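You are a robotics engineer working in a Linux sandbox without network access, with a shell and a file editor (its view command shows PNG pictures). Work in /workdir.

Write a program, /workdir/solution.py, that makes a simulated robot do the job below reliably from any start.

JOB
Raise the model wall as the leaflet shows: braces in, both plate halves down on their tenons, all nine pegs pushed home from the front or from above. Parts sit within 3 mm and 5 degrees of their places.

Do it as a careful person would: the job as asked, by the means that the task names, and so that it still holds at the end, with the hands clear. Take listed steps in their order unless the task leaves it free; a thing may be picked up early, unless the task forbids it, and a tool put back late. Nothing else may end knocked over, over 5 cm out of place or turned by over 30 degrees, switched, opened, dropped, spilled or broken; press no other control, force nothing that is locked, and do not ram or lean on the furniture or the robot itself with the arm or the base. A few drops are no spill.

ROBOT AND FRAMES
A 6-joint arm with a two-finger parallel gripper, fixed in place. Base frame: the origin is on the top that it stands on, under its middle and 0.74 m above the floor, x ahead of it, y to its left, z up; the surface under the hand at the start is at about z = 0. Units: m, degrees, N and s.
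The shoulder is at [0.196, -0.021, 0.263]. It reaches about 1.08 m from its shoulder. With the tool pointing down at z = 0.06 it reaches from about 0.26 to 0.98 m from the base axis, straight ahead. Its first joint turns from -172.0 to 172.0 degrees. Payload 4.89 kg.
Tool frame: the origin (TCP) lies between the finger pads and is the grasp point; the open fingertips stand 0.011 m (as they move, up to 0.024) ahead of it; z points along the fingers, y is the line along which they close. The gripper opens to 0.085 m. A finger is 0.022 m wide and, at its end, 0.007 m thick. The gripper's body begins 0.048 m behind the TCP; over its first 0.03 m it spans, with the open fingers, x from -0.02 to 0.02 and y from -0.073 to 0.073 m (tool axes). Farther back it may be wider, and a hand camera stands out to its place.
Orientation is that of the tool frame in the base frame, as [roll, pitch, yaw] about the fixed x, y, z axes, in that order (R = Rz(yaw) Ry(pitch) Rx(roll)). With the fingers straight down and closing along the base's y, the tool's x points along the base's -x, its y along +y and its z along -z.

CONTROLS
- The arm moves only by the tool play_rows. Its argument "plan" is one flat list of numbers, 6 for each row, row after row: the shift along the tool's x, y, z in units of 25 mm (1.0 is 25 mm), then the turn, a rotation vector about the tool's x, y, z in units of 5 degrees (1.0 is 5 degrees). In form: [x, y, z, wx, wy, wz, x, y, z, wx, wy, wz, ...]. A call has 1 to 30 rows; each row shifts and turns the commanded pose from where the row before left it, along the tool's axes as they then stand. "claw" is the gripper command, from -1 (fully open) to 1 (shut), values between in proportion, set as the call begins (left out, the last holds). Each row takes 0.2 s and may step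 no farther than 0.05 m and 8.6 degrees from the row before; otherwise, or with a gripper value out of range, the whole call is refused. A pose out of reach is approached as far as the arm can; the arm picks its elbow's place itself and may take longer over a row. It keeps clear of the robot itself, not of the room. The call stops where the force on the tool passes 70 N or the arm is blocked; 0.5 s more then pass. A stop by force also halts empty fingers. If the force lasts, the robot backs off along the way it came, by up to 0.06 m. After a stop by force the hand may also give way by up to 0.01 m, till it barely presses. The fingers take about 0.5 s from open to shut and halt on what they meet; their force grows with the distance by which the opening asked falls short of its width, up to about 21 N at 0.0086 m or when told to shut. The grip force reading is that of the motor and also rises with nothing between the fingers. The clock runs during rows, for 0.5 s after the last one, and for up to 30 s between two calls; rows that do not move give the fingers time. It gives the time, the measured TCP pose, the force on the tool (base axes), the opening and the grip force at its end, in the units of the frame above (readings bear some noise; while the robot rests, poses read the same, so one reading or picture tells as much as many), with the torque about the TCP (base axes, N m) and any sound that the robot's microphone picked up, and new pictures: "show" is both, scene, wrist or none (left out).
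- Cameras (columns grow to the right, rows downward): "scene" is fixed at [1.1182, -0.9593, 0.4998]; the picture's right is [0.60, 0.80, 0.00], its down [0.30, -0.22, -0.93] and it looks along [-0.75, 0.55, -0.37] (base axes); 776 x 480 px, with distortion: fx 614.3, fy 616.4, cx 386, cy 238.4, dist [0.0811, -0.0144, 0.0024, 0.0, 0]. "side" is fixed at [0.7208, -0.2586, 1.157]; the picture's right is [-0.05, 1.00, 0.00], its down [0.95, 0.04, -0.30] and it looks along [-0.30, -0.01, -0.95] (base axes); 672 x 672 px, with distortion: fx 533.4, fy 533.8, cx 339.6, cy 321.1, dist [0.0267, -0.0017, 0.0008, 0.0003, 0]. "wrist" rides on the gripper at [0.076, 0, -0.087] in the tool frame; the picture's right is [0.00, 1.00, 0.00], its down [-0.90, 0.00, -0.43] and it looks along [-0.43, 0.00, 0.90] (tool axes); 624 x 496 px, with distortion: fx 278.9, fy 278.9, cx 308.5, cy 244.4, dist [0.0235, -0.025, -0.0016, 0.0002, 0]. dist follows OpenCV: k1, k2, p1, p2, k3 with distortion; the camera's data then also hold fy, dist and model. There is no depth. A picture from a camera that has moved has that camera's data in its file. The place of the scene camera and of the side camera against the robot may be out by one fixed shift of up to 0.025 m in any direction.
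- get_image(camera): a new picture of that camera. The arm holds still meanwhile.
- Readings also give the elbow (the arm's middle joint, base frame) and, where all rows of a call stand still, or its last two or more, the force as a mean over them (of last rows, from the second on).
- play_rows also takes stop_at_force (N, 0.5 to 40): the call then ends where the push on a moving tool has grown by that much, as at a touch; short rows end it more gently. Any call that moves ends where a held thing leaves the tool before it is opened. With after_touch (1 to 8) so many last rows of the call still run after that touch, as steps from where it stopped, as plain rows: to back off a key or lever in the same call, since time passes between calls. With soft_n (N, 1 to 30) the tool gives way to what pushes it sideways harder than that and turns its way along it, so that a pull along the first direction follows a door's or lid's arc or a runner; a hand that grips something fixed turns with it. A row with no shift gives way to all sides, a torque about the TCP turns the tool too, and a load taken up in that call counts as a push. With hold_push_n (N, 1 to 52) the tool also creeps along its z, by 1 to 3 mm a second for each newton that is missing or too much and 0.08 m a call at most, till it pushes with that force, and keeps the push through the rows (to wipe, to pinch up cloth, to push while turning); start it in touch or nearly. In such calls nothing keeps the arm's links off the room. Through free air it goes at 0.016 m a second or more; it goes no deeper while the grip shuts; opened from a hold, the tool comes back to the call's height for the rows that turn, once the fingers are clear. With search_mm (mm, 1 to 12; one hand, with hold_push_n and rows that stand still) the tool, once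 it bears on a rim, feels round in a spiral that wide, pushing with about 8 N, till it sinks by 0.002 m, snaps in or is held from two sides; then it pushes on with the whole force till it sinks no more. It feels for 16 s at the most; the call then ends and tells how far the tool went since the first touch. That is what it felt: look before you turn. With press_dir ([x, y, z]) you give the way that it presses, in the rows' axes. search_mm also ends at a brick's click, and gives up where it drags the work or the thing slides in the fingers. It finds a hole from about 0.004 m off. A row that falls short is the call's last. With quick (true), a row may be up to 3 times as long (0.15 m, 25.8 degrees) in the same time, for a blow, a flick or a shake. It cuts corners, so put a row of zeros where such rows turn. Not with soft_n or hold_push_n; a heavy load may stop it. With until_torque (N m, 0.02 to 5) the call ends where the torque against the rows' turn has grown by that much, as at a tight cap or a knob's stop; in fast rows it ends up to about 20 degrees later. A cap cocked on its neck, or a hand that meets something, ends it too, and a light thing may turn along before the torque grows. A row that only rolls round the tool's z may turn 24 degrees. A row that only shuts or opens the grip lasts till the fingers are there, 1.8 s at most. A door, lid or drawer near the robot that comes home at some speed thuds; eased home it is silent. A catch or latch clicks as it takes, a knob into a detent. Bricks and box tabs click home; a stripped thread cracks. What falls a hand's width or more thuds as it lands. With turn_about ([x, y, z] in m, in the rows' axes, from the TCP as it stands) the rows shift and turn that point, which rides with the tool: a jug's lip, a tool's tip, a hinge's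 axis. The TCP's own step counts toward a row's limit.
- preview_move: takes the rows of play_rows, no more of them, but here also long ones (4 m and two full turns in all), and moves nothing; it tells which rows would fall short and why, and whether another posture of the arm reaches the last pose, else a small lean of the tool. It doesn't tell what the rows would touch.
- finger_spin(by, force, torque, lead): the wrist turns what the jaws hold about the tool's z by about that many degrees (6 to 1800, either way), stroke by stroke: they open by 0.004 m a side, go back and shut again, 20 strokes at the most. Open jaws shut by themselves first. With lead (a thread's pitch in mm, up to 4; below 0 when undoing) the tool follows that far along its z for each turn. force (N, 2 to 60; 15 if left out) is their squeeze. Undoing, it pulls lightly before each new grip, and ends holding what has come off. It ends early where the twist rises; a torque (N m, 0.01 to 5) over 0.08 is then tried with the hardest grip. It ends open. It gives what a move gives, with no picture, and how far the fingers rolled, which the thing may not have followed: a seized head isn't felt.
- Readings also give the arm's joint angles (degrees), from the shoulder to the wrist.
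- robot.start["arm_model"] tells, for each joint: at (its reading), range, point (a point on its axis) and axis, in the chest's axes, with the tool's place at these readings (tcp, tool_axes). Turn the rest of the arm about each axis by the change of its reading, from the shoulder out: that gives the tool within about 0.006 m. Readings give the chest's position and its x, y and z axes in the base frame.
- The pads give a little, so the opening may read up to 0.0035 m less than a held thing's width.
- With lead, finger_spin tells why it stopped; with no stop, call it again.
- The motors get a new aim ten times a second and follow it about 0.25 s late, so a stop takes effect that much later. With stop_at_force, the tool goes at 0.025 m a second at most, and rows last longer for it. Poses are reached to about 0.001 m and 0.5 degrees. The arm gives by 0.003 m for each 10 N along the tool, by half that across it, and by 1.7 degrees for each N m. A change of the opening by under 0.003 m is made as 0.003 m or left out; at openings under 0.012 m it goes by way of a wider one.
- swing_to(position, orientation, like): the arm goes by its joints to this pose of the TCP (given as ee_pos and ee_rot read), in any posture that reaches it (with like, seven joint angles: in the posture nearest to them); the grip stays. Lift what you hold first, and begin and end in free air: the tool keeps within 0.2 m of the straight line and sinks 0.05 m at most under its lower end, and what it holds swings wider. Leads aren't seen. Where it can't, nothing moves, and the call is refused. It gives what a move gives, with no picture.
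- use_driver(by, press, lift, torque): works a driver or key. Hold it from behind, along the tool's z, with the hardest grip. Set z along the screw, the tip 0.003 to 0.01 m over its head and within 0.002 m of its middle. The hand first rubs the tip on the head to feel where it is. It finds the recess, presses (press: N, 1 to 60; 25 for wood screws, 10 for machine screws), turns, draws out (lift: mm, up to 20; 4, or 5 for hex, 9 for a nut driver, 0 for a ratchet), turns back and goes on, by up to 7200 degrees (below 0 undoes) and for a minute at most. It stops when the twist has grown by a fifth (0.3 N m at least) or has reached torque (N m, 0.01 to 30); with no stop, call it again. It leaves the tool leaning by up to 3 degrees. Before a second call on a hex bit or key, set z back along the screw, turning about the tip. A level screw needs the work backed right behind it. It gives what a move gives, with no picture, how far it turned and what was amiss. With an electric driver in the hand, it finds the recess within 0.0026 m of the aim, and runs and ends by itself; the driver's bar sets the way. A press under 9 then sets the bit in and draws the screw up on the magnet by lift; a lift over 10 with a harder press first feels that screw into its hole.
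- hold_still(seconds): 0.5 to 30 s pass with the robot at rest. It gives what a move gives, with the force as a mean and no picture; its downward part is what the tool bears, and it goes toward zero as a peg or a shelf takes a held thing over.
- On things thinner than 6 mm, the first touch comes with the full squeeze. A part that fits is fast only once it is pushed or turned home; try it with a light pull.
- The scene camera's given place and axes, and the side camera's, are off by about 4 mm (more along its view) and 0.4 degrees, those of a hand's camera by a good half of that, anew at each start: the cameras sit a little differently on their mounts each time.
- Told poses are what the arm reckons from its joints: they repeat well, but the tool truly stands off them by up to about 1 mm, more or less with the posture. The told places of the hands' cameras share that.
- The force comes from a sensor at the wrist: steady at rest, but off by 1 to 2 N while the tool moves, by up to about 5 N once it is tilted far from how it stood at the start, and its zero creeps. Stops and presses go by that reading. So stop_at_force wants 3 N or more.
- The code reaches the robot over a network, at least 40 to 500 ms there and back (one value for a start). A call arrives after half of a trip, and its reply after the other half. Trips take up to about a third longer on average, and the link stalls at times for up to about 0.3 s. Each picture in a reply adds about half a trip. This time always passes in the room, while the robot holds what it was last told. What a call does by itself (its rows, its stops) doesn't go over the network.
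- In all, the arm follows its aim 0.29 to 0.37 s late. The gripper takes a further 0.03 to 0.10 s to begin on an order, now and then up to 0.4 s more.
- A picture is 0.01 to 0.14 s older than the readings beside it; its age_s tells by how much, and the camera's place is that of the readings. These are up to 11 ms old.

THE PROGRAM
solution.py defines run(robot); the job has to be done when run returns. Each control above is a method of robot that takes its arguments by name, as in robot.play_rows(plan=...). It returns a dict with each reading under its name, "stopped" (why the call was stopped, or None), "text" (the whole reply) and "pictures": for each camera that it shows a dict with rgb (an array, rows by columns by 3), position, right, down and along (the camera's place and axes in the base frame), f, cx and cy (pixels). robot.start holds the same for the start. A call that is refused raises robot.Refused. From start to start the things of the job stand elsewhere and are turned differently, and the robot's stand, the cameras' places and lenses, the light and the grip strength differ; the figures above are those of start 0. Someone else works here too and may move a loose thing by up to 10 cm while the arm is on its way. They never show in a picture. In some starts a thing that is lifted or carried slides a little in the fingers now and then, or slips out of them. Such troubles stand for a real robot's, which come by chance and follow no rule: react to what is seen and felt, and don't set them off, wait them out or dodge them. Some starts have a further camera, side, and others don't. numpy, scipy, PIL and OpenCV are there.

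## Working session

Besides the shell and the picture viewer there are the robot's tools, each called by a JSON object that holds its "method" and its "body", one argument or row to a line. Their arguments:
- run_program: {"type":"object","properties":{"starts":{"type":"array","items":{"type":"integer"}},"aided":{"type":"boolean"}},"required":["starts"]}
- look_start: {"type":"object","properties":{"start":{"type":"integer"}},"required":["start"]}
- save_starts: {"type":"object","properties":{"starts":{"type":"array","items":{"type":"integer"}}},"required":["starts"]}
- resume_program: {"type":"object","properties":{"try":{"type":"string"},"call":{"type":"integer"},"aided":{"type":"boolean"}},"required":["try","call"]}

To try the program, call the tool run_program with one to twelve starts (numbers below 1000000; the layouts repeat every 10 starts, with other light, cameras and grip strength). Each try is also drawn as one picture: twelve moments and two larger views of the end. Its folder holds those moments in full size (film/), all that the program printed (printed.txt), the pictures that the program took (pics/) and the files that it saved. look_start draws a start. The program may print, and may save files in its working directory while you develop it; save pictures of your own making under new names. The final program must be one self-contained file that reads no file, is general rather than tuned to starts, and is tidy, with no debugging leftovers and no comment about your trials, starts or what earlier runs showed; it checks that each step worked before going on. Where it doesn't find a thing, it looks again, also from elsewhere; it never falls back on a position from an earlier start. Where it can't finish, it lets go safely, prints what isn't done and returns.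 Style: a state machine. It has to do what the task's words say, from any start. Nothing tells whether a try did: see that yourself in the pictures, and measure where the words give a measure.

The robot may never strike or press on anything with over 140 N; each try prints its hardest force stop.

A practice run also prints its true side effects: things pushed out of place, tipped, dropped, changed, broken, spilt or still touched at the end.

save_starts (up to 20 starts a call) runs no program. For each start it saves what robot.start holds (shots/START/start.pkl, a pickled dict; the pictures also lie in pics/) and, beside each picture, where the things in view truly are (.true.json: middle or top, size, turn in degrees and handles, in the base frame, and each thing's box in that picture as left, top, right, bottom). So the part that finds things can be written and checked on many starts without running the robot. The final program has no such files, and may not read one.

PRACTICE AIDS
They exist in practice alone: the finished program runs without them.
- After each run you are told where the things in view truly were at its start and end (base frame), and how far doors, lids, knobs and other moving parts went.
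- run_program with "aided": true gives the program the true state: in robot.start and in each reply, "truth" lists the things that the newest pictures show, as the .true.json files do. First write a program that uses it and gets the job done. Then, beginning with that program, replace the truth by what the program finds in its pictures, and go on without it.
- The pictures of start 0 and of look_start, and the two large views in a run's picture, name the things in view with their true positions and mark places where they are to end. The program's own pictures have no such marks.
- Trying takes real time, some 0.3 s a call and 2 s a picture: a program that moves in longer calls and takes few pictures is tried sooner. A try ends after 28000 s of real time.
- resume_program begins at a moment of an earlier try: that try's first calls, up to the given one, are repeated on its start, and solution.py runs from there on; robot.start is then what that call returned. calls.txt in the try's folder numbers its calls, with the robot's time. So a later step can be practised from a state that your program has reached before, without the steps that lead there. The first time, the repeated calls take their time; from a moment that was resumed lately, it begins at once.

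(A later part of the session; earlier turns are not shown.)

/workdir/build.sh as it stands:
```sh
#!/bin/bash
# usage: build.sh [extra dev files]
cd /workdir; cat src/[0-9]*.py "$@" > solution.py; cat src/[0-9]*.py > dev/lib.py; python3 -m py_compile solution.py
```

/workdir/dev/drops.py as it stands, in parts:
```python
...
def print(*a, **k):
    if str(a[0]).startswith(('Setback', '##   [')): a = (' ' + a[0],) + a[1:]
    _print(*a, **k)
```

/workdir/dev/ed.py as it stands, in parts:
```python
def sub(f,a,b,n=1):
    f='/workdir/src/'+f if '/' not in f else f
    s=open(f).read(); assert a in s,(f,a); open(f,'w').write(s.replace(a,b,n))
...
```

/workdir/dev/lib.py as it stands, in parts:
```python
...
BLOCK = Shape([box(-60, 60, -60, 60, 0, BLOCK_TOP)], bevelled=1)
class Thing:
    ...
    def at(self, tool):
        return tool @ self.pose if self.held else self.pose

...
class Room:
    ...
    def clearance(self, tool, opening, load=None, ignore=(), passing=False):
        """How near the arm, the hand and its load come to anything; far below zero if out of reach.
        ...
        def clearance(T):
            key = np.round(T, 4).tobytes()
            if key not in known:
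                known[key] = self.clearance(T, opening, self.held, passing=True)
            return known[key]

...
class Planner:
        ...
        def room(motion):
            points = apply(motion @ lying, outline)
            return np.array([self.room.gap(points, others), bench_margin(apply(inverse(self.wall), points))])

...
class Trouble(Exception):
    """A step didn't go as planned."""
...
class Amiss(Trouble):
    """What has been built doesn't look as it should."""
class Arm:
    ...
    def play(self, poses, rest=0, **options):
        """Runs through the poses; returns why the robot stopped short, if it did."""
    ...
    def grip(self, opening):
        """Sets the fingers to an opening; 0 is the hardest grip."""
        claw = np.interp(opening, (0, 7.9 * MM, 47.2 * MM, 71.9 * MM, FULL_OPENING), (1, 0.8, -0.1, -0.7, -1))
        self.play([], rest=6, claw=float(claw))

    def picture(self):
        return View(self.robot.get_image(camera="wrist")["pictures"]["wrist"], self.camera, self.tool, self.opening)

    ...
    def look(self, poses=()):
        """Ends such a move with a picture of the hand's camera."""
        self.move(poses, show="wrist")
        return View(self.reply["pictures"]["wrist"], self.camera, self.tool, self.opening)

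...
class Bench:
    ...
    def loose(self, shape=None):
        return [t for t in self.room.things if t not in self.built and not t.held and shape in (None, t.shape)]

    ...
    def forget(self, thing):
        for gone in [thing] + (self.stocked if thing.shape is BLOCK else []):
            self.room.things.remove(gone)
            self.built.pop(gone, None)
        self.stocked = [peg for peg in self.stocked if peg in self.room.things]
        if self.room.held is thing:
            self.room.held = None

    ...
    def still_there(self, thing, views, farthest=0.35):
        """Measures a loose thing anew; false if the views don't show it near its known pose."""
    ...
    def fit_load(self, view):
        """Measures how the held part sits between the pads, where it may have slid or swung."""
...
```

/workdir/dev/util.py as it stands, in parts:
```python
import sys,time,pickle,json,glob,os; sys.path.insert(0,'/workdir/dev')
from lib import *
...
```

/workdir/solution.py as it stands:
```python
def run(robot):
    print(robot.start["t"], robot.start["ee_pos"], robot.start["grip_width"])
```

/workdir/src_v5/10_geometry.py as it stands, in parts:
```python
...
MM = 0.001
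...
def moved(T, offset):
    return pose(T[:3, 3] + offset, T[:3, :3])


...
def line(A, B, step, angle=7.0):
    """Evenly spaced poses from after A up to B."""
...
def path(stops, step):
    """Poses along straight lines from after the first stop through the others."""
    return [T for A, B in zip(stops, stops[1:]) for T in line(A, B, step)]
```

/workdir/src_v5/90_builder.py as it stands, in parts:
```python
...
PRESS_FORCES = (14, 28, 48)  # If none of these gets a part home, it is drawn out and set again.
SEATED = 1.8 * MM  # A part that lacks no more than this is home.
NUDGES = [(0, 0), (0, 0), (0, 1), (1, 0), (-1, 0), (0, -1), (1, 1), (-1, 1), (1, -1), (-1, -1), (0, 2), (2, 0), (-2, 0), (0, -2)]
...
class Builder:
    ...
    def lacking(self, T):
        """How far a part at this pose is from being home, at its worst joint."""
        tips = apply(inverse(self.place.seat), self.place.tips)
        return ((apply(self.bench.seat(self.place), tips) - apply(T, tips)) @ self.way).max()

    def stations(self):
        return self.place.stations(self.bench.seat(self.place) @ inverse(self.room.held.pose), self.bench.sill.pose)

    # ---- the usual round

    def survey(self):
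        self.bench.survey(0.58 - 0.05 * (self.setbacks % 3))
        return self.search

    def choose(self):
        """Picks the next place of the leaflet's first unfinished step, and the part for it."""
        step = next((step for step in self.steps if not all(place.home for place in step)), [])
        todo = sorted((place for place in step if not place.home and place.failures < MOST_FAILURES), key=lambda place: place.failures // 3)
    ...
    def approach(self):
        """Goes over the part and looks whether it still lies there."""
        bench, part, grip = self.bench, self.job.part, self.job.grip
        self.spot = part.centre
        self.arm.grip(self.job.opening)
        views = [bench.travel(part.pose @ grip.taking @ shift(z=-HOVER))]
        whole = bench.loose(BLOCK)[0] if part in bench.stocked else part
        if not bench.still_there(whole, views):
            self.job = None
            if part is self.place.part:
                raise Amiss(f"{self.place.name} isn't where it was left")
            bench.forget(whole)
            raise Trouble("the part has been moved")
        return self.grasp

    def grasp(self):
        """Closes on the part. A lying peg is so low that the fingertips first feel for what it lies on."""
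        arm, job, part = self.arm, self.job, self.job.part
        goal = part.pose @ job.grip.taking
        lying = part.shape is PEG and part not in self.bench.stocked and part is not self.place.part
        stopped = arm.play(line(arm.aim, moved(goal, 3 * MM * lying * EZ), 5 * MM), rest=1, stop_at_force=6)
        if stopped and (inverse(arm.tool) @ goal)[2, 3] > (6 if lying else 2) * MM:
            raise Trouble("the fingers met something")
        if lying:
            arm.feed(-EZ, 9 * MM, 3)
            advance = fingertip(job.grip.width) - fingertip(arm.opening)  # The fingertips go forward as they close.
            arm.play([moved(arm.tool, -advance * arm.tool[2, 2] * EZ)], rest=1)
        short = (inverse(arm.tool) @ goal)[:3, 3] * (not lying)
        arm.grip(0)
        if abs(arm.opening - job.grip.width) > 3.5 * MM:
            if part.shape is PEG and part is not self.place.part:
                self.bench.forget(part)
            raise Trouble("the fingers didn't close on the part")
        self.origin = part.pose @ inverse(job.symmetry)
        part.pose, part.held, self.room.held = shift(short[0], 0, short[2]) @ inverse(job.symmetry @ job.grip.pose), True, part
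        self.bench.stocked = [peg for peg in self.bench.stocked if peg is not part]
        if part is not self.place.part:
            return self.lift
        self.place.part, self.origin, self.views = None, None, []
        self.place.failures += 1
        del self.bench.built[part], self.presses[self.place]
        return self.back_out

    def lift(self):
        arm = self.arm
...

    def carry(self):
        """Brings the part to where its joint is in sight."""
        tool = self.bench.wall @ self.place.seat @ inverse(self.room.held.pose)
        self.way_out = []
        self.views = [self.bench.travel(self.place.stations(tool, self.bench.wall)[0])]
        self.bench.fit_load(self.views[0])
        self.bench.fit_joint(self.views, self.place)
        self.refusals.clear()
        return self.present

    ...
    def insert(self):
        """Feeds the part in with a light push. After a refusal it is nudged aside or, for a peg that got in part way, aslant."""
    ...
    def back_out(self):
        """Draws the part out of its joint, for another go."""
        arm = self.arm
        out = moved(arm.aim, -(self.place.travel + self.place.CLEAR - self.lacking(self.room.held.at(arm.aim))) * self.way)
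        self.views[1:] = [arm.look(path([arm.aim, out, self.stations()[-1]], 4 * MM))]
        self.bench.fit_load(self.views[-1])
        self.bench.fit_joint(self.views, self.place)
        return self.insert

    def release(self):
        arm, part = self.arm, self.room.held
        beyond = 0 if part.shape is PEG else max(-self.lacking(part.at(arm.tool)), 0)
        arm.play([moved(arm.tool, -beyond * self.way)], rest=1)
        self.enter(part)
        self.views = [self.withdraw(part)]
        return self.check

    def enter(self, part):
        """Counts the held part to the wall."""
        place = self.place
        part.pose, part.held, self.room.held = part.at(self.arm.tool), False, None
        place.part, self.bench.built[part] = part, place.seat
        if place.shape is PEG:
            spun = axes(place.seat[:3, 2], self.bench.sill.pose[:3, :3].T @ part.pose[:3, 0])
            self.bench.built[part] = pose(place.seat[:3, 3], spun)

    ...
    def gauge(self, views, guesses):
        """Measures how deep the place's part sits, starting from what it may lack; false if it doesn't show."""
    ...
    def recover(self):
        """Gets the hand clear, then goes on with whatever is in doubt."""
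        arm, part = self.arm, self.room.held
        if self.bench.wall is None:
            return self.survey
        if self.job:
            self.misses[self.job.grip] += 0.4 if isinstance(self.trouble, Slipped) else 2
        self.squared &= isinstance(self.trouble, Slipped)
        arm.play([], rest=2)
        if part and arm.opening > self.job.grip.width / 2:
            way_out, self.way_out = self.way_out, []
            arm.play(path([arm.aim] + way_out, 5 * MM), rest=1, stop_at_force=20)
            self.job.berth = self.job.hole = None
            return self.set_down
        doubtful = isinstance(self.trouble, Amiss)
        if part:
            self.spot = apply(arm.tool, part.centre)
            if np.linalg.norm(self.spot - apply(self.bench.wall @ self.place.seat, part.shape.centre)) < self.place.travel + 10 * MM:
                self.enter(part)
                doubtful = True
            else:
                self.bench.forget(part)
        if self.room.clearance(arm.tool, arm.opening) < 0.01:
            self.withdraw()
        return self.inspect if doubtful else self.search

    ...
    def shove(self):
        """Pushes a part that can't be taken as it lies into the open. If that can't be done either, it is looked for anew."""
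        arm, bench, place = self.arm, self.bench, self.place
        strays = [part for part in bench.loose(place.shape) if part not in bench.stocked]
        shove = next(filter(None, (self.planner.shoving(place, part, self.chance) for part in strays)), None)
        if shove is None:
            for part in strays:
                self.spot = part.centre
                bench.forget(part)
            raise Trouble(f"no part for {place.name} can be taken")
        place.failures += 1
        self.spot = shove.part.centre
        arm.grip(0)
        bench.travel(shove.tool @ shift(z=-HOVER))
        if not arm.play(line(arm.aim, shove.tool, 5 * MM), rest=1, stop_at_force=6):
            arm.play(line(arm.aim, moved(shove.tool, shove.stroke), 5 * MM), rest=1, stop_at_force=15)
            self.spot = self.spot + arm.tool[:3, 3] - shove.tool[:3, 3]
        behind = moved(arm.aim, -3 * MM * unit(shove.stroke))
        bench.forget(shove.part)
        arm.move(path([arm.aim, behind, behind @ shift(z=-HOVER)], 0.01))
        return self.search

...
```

View /workdir/runs/035_start75/film.png

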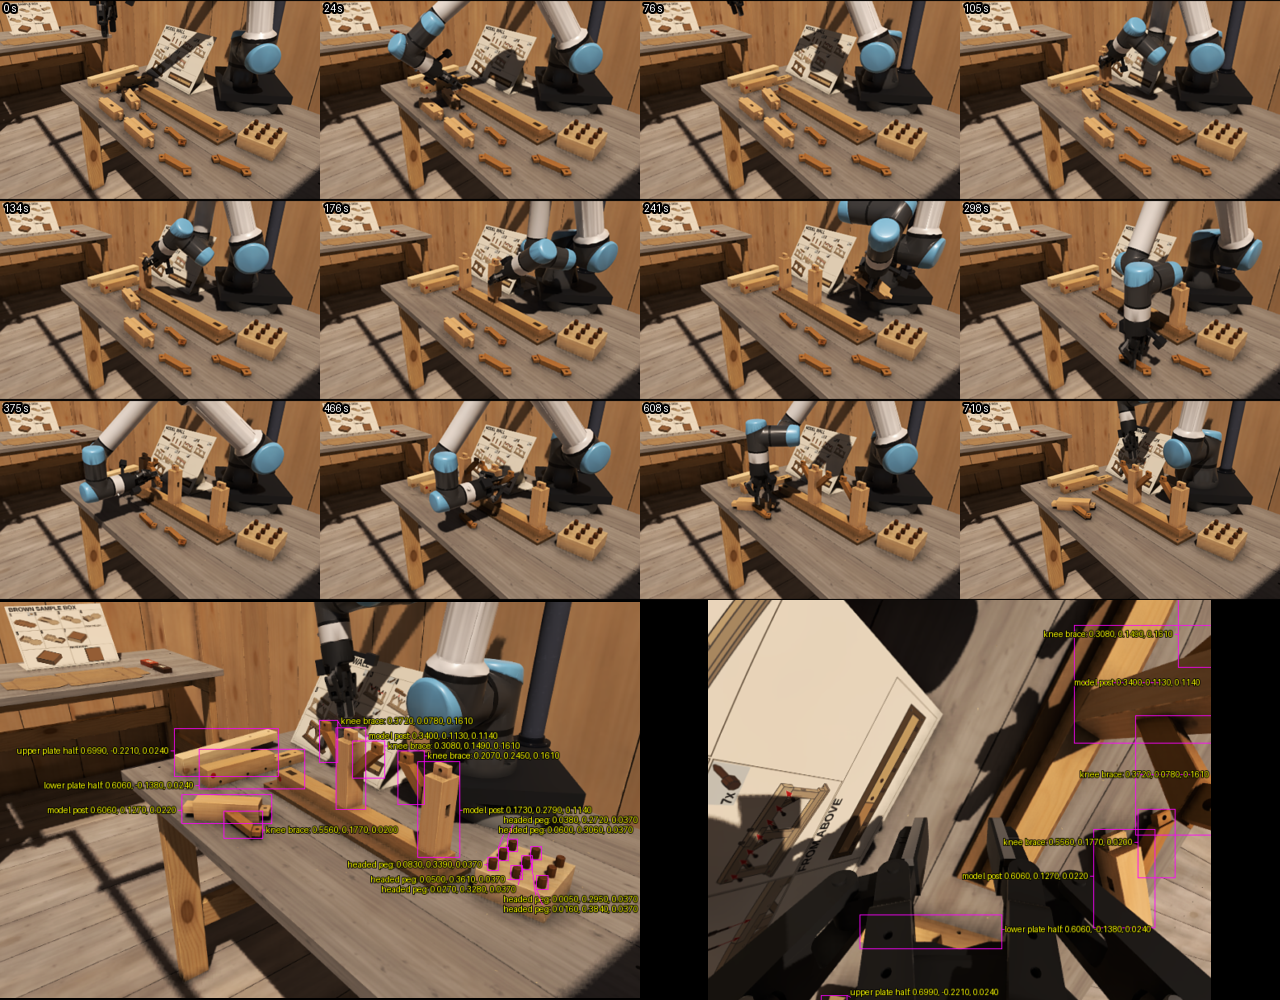

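```bash
cd /workdir && sed -n 120,260p runs/035_start75/calls.txt | awk '{printf "%s:%s:%s ", $1,$2,substr($4,1,3)}' | fold -w 200; python3 - <<'EOF'
import cv2,numpy as np
ims=[cv2.imread(f'/workdir/runs/035_start75/film/{n}.png') for n in ('09_466s','10_608s')]
print(ims[0].shape)
cv2.imwrite('/workdir/v/a.png',np.hstack(ims))
EOF
```

```text
120:282.1:pre 121:284.6:pla 122:287.7:pla 123:288.3:pre 124:291.3:pla 125:295.2:pla 126:297.8:pla 127:301.4:pla 128:301.8:get 129:302.7:pre 130:309.8:pla 131:312.5:pla 132:316.4:pla 133:318.6:pla 134:
320.1:pla 135:321.8:pla 136:323.2:pla 137:324.6:pla 138:326.1:pla 139:327.6:pla 140:329.0:pla 141:330.4:pla 142:331.9:pla 143:333.4:pla 144:334.8:pla 145:336.2:pla 146:336.6:get 147:338.3:pla 148:340.
7:pla 149:341.1:pre 150:343.6:pla 151:346.4:pla 152:347.1:pre 153:354.1:pla 154:357.0:pla 155:360.8:pla 156:363.2:pla 157:366.9:pla 158:367.2:get 159:368.1:pre 160:374.7:pla 161:378.7:pla 162:381.3:pl
a 163:382.8:pla 164:384.4:pla 165:385.8:pla 166:387.5:pla 167:389.0:pla 168:390.4:pla 169:391.9:pla 170:393.3:pla 171:393.7:get 172:396.5:pla 173:398.6:pla 174:400.0:pla 175:401.4:pla 176:402.9:pla 17
7:404.3:pla 178:405.8:pla 179:407.3:pla 180:408.8:pla 181:410.2:pla 182:411.7:pla 183:413.2:pla 184:414.6:pla 185:415.0:get 186:416.8:pla 187:419.2:pla 188:419.6:pre 189:422.1:pla 190:425.2:pla 191:42
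5.8:pre 192:432.2:pla 193:436.1:pla 194:438.6:pla 195:442.2:pla 196:442.6:get 197:443.5:pre 198:450.6:pla 199:453.0:pla 200:456.9:pla 201:459.1:pla 202:460.5:pla 203:461.9:pla 204:463.4:pla 205:464.8:
pla 206:466.2:pla 207:467.7:pla 208:469.1:pla 209:470.6:pla 210:472.1:pla 211:473.5:pla 212:475.0:pla 213:475.4:get 214:477.0:pla 215:479.5:pla 216:479.9:pre 217:482.3:pla 218:485.4:pla 219:486.1:pre 
220:491.3:pla 221:495.1:pla 222:497.7:pla 223:501.3:pla 224:501.7:get 225:502.5:pre 226:506.7:pla 227:510.6:pla 228:512.9:pla 229:514.3:pla 230:515.8:pla 231:517.2:pla 232:518.6:pla 233:520.0:pla 234:
521.5:pla 235:522.9:pla 236:524.3:pla 237:525.8:pla 238:527.2:pla 239:528.7:pla 240:529.1:get 241:530.8:pla 242:533.4:pla 243:533.8:pre 244:536.4:pla 245:537.4:pre 246:540.8:pla 247:541.6:pre 248:543.
8:pla 249:547.6:pla 250:548.1:pre 251:553.0:pla 252:557.1:pla 253:559.5:pla 254:562.5:pla 255:564.4:pla 256:565.9:pla 257:567.5:pre 258:572.5:pla 259:573.9:pla 260:575.4:pla (400, 640, 3)
```

View /workdir/v/a.png

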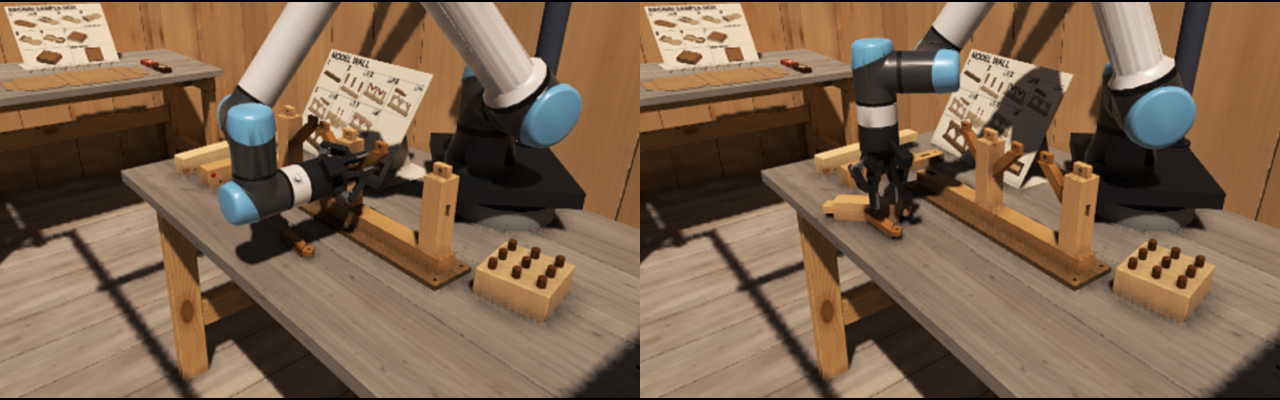

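```bash
cd /workdir && for d in runs/030_start4* runs/034_start75 runs/028_start3*; do [ -f $d/trace.txt ] || continue; echo $d; awk '/^insert \[brace/{i=1} i&&/feed/{f=$0} /^check \[brace/{c=$3; next} c&&/fit brace v/{n=split($0,a,"["); print "   ",c,a[n],f; c=0} /^sight_t/{i=0}' $d/trace.txt | cut -c1-150; done
```

```text
runs/030_start41
    1]  1.3  0.2 -1.  -0.9  1.3  0.3]     feed 28.9 | 13.2:0,1,1 21.5:0,0,-1 23.9:0,0,1 25.6:2,0,4 26.2:8,-1,6
    2] -1.1  0.  -1.   0.2 -1.5 -0.6]     feed 27.6 | 24.4:-4,0,2 25.1:-10,-1,4
    3]  1.  -0.1 -1.   0.1  1.5  0.1]     feed 28.2 | 22.7:1,0,2 25.3:4,-1,3 26.1:8,0,5
    4] -1.   0.8 -1.2 -0.7 -1.3  0.6]     feed 27.5 | 14.9:-1,1,-1 24.3:-4,-1,2 24.7:-10,1,5
runs/030_start42
    1]  1.5 -0.7 -0.9 -0.3  1.4 -0.3]     feed 27.6 | 22.1:1,-1,1 24.1:5,-1,0 24.8:12,-1,4
    2] -1.3 -0.6 -0.9  0.2 -1.4 -0.2]     feed 28.3 | 24.8:-3,-1,2 25.6:-10,-1,1
    3]  0.8 -1.4 -1.2 -0.3  1.4 -0.4]     feed 28.2 | 26.0:7,-1,1
    4] -1.6 -0.2 -1.1 -0.8 -1.2  1.1]     feed 27.9 | 23.1:-1,1,0 24.6:-4,1,2 25.7:-8,1,5
runs/030_start43
    1]  1.5  0.  -0.6 -0.7  1.3  0.1]     feed 28.1 | 24.7:4,0,2 25.2:9,-1,2
    2] -1.6 -0.2 -0.6 -0.2 -1.4 -0.1]     feed 27.4 | 24.6:-2,-1,3 26.0:-8,0,4
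    3]  1.3 -0.6 -0.9 -0.6  1.4  0.3]     feed 28.8 | 25.6:2,-1,1 26.7:8,-2,2
    4] -0.8  0.5 -1.  -1.2 -1.   1.2]     feed 28.4 | 24.7:-3,-1,2 26.0:-9,0,3
runs/030_start45
    1]  1.1  0.5 -0.8  0.7  1.3  0.6]     feed 28.5 | 8.4:0,-1,-2 18.6:1,0,0 19.8:4,-1,1 26.2:9,0,0
    2] -1.5  0.2 -1.  -0.8 -1.3  1.5]     feed 27.8 | 19.7:-2,0,-1 21.6:-6,-1,1 23.4:-7,0,1
    3]  1.4  1.4 -0.5 -1.3  1.8 -0.2]     feed 27.8 | 10.7:2,-1,-1 24.7:4,-1,1 26.2:6,-1,1 26.9:10,-2,3
    4] -2.2  0.4 -1.3 -1.2 -1.   0.9]     feed 27.2 | 16.9:-2,-1,2 18.2:-5,0,2 20.6:-9,0,5
    4] -1.2  0.7 -1.5 -1.9 -0.8 -0.2]     feed 27.9 | 15.1:0,0,-2 20.4:-1,0,0 22.6:0,0,-2 25.0:-2,0,2 26.1:-7,-1,3
runs/030_start48
    1]  1.3  0.1 -0.8 -0.8  1.3 -0.5]     feed 27.7 | 25.2:4,0,1 25.6:8,-1,3
    2] -1.1  0.  -0.7 -0.5 -1.4 -0.1]     feed 28.3 | 24.3:-4,1,2 25.5:-11,0,5
    3]  2.   1.  -0.2 -1.9  1.3 -0.6]     feed 28.4 | 7.3:2,0,0 15.6:2,-1,1 19.5:4,-2,1 26.2:8,-3,1
    4] -0.1  1.4 -0.9 -1.  -0.9 -0.3]     feed 29.2 | 25.7:-2,1,-1 27.2:-7,-1,3
runs/034_start75
    1]  2.8  0.9 -0.4  0.2  1.3  0.4]     feed 27.9 | 19.5:4,0,2 21.1:7,-1,4
    1]  0.7  0.5 -0.9 -0.7  1.9  1.2]     feed 28.0 | 22.0:4,-2,1 24.7:5,-1,0 25.5:10,0,1
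    2] -1.3 -0.5 -0.7 -0.9 -1.1  1.2]     feed 28.1 | 24.6:-3,-1,2 25.5:-8,-1,3
    3]  1.3 -3.8 -0.5 -1.7  1.7 -3.3]     feed 27.4 | 22.1:2,0,0 23.8:5,0,1 25.7:7,-1,1
    4] -1.5 -0.4 -0.7 -0.8 -1.1  0.6]     feed 27.4 | 23.2:-1,0,1 24.3:-4,1,2 25.9:-9,-1,6
    3]  1.   0.  -1.2 -2.8  1.6 -1. ]     feed 28.0 | 24.3:6,1,3 25.7:8,0,5
runs/028_start30
    1]  1.  -1.1 -1.2 -0.2  1.3 -0.6]     feed 28.0 | 22.3:2,0,1 24.2:4,-2,4 25.2:10,-1,6
    2] -0.9 -1.5 -1.1  0.  -1.3  0.9]     feed 28.2 | 24.8:-4,0,5 25.8:-10,0,10
    3]  1.2  0.2 -0.9 -0.8  1.4 -0.3]     feed 27.7 | 22.4:1,0,2 24.4:5,-1,5 25.5:9,-1,6
    4] -0.9  0.8 -1.1 -0.5 -1.2  0.6]     feed 28.6 | 25.0:-4,1,4 26.7:-7,1,4
runs/028_start34
    1]  1.5  0.3 -0.7 -1.4  1.2 -0.3]     feed 28.0 | 22.4:2,0,1 23.9:4,0,4 25.6:10,0,5
    2] -0.6  2.  -1.3 -1.5 -1.  -0.7]     feed 27.7 | 24.5:-2,1,3 25.7:-7,1,3
    3]  3.  -1.3  0.3 -1.9  1.2 -3.1]     feed 28.1 | 7.8:2,1,1 10.5:1,0,0 25.4:3,0,0 26.7:8,0,2
    4] -1.   0.2 -0.8 -0.7 -1.1  0.4]     feed 28.3 | 25.2:-5,0,4 25.9:-10,0,5
```

```bash
cd /workdir && sed -n 100,196p src/20_shapes.py
```

```text
            crossing = -height / np.where(np.abs(slope) < 1e-12, 1e-12, slope)
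            enter = np.where(slope <= -1e-12, crossing, 0).max(1)
            leave = np.where(slope > -1e-12, crossing, 1).min(1)
            hidden[near] |= np.maximum(enter, 0) < np.minimum(leave, 1)
        return hidden


POSTS_X = (-215, 0, 235)
SILL_TOP, POST_HEIGHT, PLATE_HEIGHT, HALF_DEPTH = 44, 144, 48, 22
POST_WIDTH, BRACE_RUN = 40, 60
PEG_HOLE_Z, LAP_PEG_X = 10.5, 34
LOWER_HOLES_X, UPPER_HOLES_X = (-215, -135, -80, 0), (80, 155, 235)
BLOCK_TOP, BLOCK_PITCH = 50, 40
PEG_HEAD, PEG_SHANK = 18, 44


def sill_shape():
    rims = [rectangle((x, 0, SILL_TOP), 15.3 * EX, 8.25 * EY) for x in POSTS_X]
    return Shape([box(-247, 267, -22, 22, 12, SILL_TOP), box(-265, 285, -50, 50, 0, 12)], rims, bevelled=2)


def post_shape():
    solids = [box(-20, 20, -22, 22, 0, POST_HEIGHT),
              tenon(0 * EZ, -EZ, EX, EY, 26, 30.1, 16.1, 1.5),
              tenon(POST_HEIGHT * EZ, EZ, EX, EY, 21, 30.1, 12.1, 2)]
    rims = [rectangle((s * 20, 0, POST_HEIGHT - BRACE_RUN), 5.2 * EY, 12.05 * EZ) for s in (-1, 1)]
    rims += [ring((0, s * 6.05, POST_HEIGHT + PEG_HOLE_Z), EX, EZ, 7.6) for s in (-1, 1)]
    return Shape(solids, rims, bevelled=1)


def brace_shape():
    """x runs along the brace, y points to its long side and z goes through its holes."""
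    half = BRACE_RUN / np.sqrt(2)
    solids = [[[(10.5 - half, -10.5, z), (half - 10.5, -10.5, z), (half + 10.5, 10.5, z), (-half - 10.5, 10.5, z)]
               for z in (-9, 9)]]
    rims = []
    for s in (-1, 1):
        root, along, across = s * half * EX, unit((s, -1, 0)), unit((s, 1, 0))
        solids.append(tenon(root, along, across, EZ, 18.8, 24.1, 10.1, 1.7))
        rims += [ring(root + 10.4 * along + z * EZ, EX, EY, 7.6) for z in (-5.05, 5.05)]
    return Shape(solids, rims, bevelled=1)


def side_holes(places):
    return [ring((x, s * HALF_DEPTH, PEG_HOLE_Z), EX, EZ, 7.1) for x in places for s in (-1, 1)]


def lower_plate_shape():
    rims = side_holes(LOWER_HOLES_X) + [rectangle((0, 0, 24), 15.3 * EX, 6.3 * EY)]
    rims += [ring((s * LAP_PEG_X, 0, 24), EX, EY, 7.5) for s in (-1, 1)]
    return Shape([box(-247, -50.2, -22, 22, 0, 48), box(-50.2, 50, -22, 22, 0, 24)], rims, bevelled=1)


def upper_plate_shape():
    rims = side_holes(UPPER_HOLES_X) + [ring((s * LAP_PEG_X, 0, 48), EX, EY, 7.5) for s in (-1, 1)]
    return Shape([box(50.2, 267, -22, 22, 0, 48), box(-50, 50.2, -22, 22, 24, 48)], rims, bevelled=2)


def peg_shape():
    """z runs from the tip to the head; the origin is under the head."""
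    head = [ring(z * EZ, EX, EY, width, 8) for z, width in ((0, 13), (PEG_HEAD - 1.1, 13), (PEG_HEAD - 0.5, 11.8))]
    shank = [ring(z * EZ, EX, EY, width, 24) for z, width in ((-PEG_SHANK, 2.2), (10 - PEG_SHANK, 6.6), (0, 6.6))]
    return Shape([head, shank], rounded=True, step=1 * MM)


SILL, POST, BRACE, PEG = sill_shape(), post_shape(), brace_shape(), peg_shape()
PLATES = LOWER, UPPER = lower_plate_shape(), upper_plate_shape()
BLOCK = Shape([box(-60, 60, -60, 60, 0, BLOCK_TOP)], bevelled=1)


class Thing:
    """A shape and its pose: in the base frame, or in the tool's frame while it is held."""

    def __init__(self, shape, T, held=False):
        self.shape, self.pose, self.held = shape, T, held

    def at(self, tool):
        return tool @ self.pose if self.held else self.pose

    @property
    def centre(self):
        return apply(self.pose, self.shape.centre)

    @property
    def lowest(self):
        return apply(self.pose, self.shape.corners)[:, 2].min()

    def heights(self, points):
        """How high the thing's top is over these points of the bench; zero beside it."""
        top = np.zeros(len(points))
        for hull in self.shape.hulls:
            planes = hull @ inverse(self.pose)
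            level = -(points[:, :2] @ planes[:, :2].T + planes[:, 3]) / np.where(np.abs(planes[:, 2]) < 1e-6, 1e-6, planes[:, 2])
            up = planes[:, 2] > -1e-6
            top = np.maximum(top, level[:, up].min(1) * (level[:, up].min(1) > level[:, ~up].max(1)))
        return top
```

```bash
cd /workdir && cat > /tmp/e1.py <<'EOF'
import sys; sys.path.insert(0,'/workdir/dev')
from ed import *
B='src/90_builder.py'
sub(B,'''        whole = bench.loose(BLOCK)[0] if part in bench.stocked else part
        if not bench.still_there(whole, views):
            self.job = None
            if part is self.place.part:
                raise Amiss(f"{self.place.name} isn't where it was left")
            bench.forget(whole)
            raise Trouble("the part has been moved")
        return self.grasp
''','''        whole = bench.loose(BLOCK)[0] if part in bench.stocked else part
        if part is self.place.part:
            if not self.gauge(views, [0]):
                raise Amiss(f"{self.place.name} isn't where it was left")
        elif not bench.still_there(whole, views):
            self.job = None
            bench.forget(whole)
            raise Trouble("the part has been moved")
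        return self.grasp
''')
sub(B,'''        self.place.part, self.origin, self.views = None, None, []
        self.place.failures += 1
        del self.bench.built[part], self.presses[self.place]
        return self.back_out

''','''        self.place.part, self.place.home, self.origin = None, False, None
        self.place.failures += 1
        del self.bench.built[part], self.presses[self.place]
        return self.draw_out

''')
sub(B,'''    def carry(self):
        """Brings the part to where its joint is in sight."""
''','''    def draw_out(self):
        """Pulls a part that sits badly out of its joint, to set it anew."""
        arm = self.arm
        self.way_out = [self.drawn()] + self.stations()[::-1]
        if arm.play(line(arm.aim, self.way_out[0], 4 * MM), rest=1, stop_at_force=GENTLE_PULL):
            raise Trouble("the part sticks in its joint")
        self.bench.fit_load(arm.picture())
        if arm.play(path(self.way_out, 5 * MM), rest=1, stop_at_force=GENTLE_PULL):
            raise Trouble("the part doesn't come free")
        return self.carry

    def carry(self):
        """Brings the part to where its joint is in sight."""
''')
sub(B,'''        out = moved(arm.aim, -(self.place.travel + self.place.CLEAR - self.lacking(self.room.held.at(arm.aim))) * self.way)
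        self.views[1:] = [arm.look(path([arm.aim, out, self.stations()[-1]], 4 * MM))]
''','''        self.views[1:] = [arm.look(path([arm.aim, self.drawn(), self.stations()[-1]], 4 * MM))]
''')
sub(B,'''    # ---- the usual round
''','''    def drawn(self):
        """The tool's pose with the held part drawn straight out of its joint."""
        aim, place = self.arm.aim, self.place
        return moved(aim, -(place.travel + place.CLEAR - self.lacking(self.room.held.at(aim))) * self.way)

    # ---- the usual round
''')
sub(B,'''        place.part, self.bench.built[part] = part, place.seat
''','''        place.part, self.bench.built[part], self.way_out = part, place.seat, []
''')
sub(B,'''        arm.play([], rest=2)
        if part and arm.opening > self.job.grip.width / 2:
            way_out, self.way_out = self.way_out, []
            arm.play(path([arm.aim] + way_out, 5 * MM), rest=1, stop_at_force=20)
            self.job.berth = self.job.hole = None
            return self.set_down
        doubtful = isinstance(self.trouble, Amiss)
''','''        way_out, self.way_out = self.way_out, []
        arm.play([arm.tool], rest=2)
        holding = part and arm.opening > self.job.grip.width / 2
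        if holding and not arm.play(path([arm.aim] + way_out, 5 * MM), rest=1, stop_at_force=GENTLE_PULL):
            self.job.berth = self.job.hole = None
            return self.set_down
        doubtful = isinstance(self.trouble, Amiss) or holding
''')
sub(B,'''        if self.room.clearance(arm.tool, arm.opening) < 0.01:
''','''        if holding or self.room.clearance(arm.tool, arm.opening) < 0.01:
''')
sub(B,'''        """Gets the hand clear, then goes on with whatever is in doubt."""''','''        """Gets the hand clear, then goes on with whatever is in doubt. A held part that doesn't come away is let go where it is."""''')
sub(B,'''        arm, part = self.arm, self.room.held
        self.way_out = []
        berths''','''        arm, part = self.arm, self.room.held
        self.way_out = []
        berths''')
sub(B,'''            raise Trouble(f"no part for {place.name} can be taken")''','''            raise (Trouble if strays else Amiss)(f"no part for {place.name} can be taken")''')
sub(B,'''SEATED = 1.8 * MM''','''GENTLE_PULL = 12  # Less than lets a part slide between the pads (N).
SEATED = 1.8 * MM''')
EOF
python3 /tmp/e1.py && ./build.sh && sed -n '/def recover/,/def restock/p' src/90_builder.py; grep -n "def path" -A12 src/10_geometry.py; grep -n "def line" -A10 src/10_geometry.py
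```

```text
    def recover(self):
        """Gets the hand clear, then goes on with whatever is in doubt. A held part that doesn't come away is let go where it is."""
        arm, part = self.arm, self.room.held
        if self.bench.wall is None:
            return self.survey
        if self.job:
            self.misses[self.job.grip] += 0.4 if isinstance(self.trouble, Slipped) else 2
        self.squared &= isinstance(self.trouble, Slipped)
        way_out, self.way_out = self.way_out, []
        arm.play([arm.tool], rest=2)
        holding = part and arm.opening > self.job.grip.width / 2
        if holding and not arm.play(path([arm.aim] + way_out, 5 * MM), rest=1, stop_at_force=GENTLE_PULL):
            self.job.berth = self.job.hole = None
            return self.set_down
        doubtful = isinstance(self.trouble, Amiss) or holding
        if part:
            self.spot = apply(arm.tool, part.centre)
            if np.linalg.norm(self.spot - apply(self.bench.wall @ self.place.seat, part.shape.centre)) < self.place.travel + 10 * MM:
                self.enter(part)
                doubtful = True
            else:
                self.bench.forget(part)
        if holding or self.room.clearance(arm.tool, arm.opening) < 0.01:
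            self.withdraw()
        return self.inspect if doubtful else self.search

    def set_down(self):
        """Lays the held part on the bench, to be found and taken anew."""
        arm, part = self.arm, self.room.held
        self.way_out = []
        berths = itertools.chain([self.job.berth, self.origin], self.planner.berths(part))
        goals = (moved(berth @ inverse(part.pose), HOVER * EZ) for berth in berths if berth is not None)
        route = next(filter(None, map(self.bench.route, itertools.islice(goals, 12))), None)
        if route is None:
            raise Trouble("there is nowhere to lay the part")
        arm.move(route)
        arm.feed(-EZ, HOVER, 4)
        self.spot = apply(arm.tool, part.centre)
        self.bench.forget(part)
        self.withdraw()
        return self.inspect if isinstance(self.trouble, Amiss) else self.search

    def restock(self):
90:def path(stops, step):
91-    """Poses along straight lines from after the first stop through the others."""
92-    return [T for A, B in zip(stops, stops[1:]) for T in line(A, B, step)]
93-
81:def line(A, B, step, angle=7.0):
82-    """Evenly spaced poses from after A up to B."""
83-    distance, degrees = apart(A, B)
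84-    count = int(max(1, np.ceil(distance / step), np.ceil(degrees / angle)))
85-    rotation = rotvec(inverse(A) @ B)
86-    return [pose(A[:3, 3] + s * (B[:3, 3] - A[:3, 3]), A[:3, :3] @ spin(s * rotation))
87-            for s in np.arange(1, count + 1) / count]
88-
89-
90-def path(stops, step):
91-    """Poses along straight lines from after the first stop through the others."""
```

```bash
cd /workdir; ls; ls runs | tail -30; wc -l src/*.py; cat build.sh; cat dev/mk.sh
```

```text
__pycache__
build.sh
dev
pics
runs
shots
solution.py
src
src_v1
src_v2
src_v3
src_v4
src_v5
start0
v
031_start52
031_start53
031_start54
031_start55
031_start56
031_start57
031_start58
031_start59
032_start60
032_start61
032_start62
032_start63
032_start64
032_start65
032_start66
032_start67
032_start68
032_start69
033_start70
033_start71
033_start72
033_start73
033_start74
033_start75
033_start76
033_start77
033_start78
033_start79
034_start75
035_start75
    93 src/10_geometry.py
   196 src/20_shapes.py
    43 src/30_hand.py
   277 src/40_vision.py
   165 src/45_finder.py
    74 src/50_kinematics.py
   176 src/60_room.py
   376 src/65_plan.py
   112 src/70_arm.py
   289 src/80_bench.py
   467 src/90_builder.py
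  2268 total
#!/bin/bash
# usage: build.sh [extra dev files]
cd /workdir; cat src/[0-9]*.py "$@" > solution.py; cat src/[0-9]*.py > dev/lib.py; python3 -m py_compile solution.py
#!/bin/bash
# dev/mk.sh [state.pkl] [extra.py]: traced build
cd /workdir; ./build.sh dev/hooks.py dev/trace.py $2
[ -n "$1" ] && echo "RESUME = '/workdir/$1'" >> solution.py
python3 -c "import solution"
```

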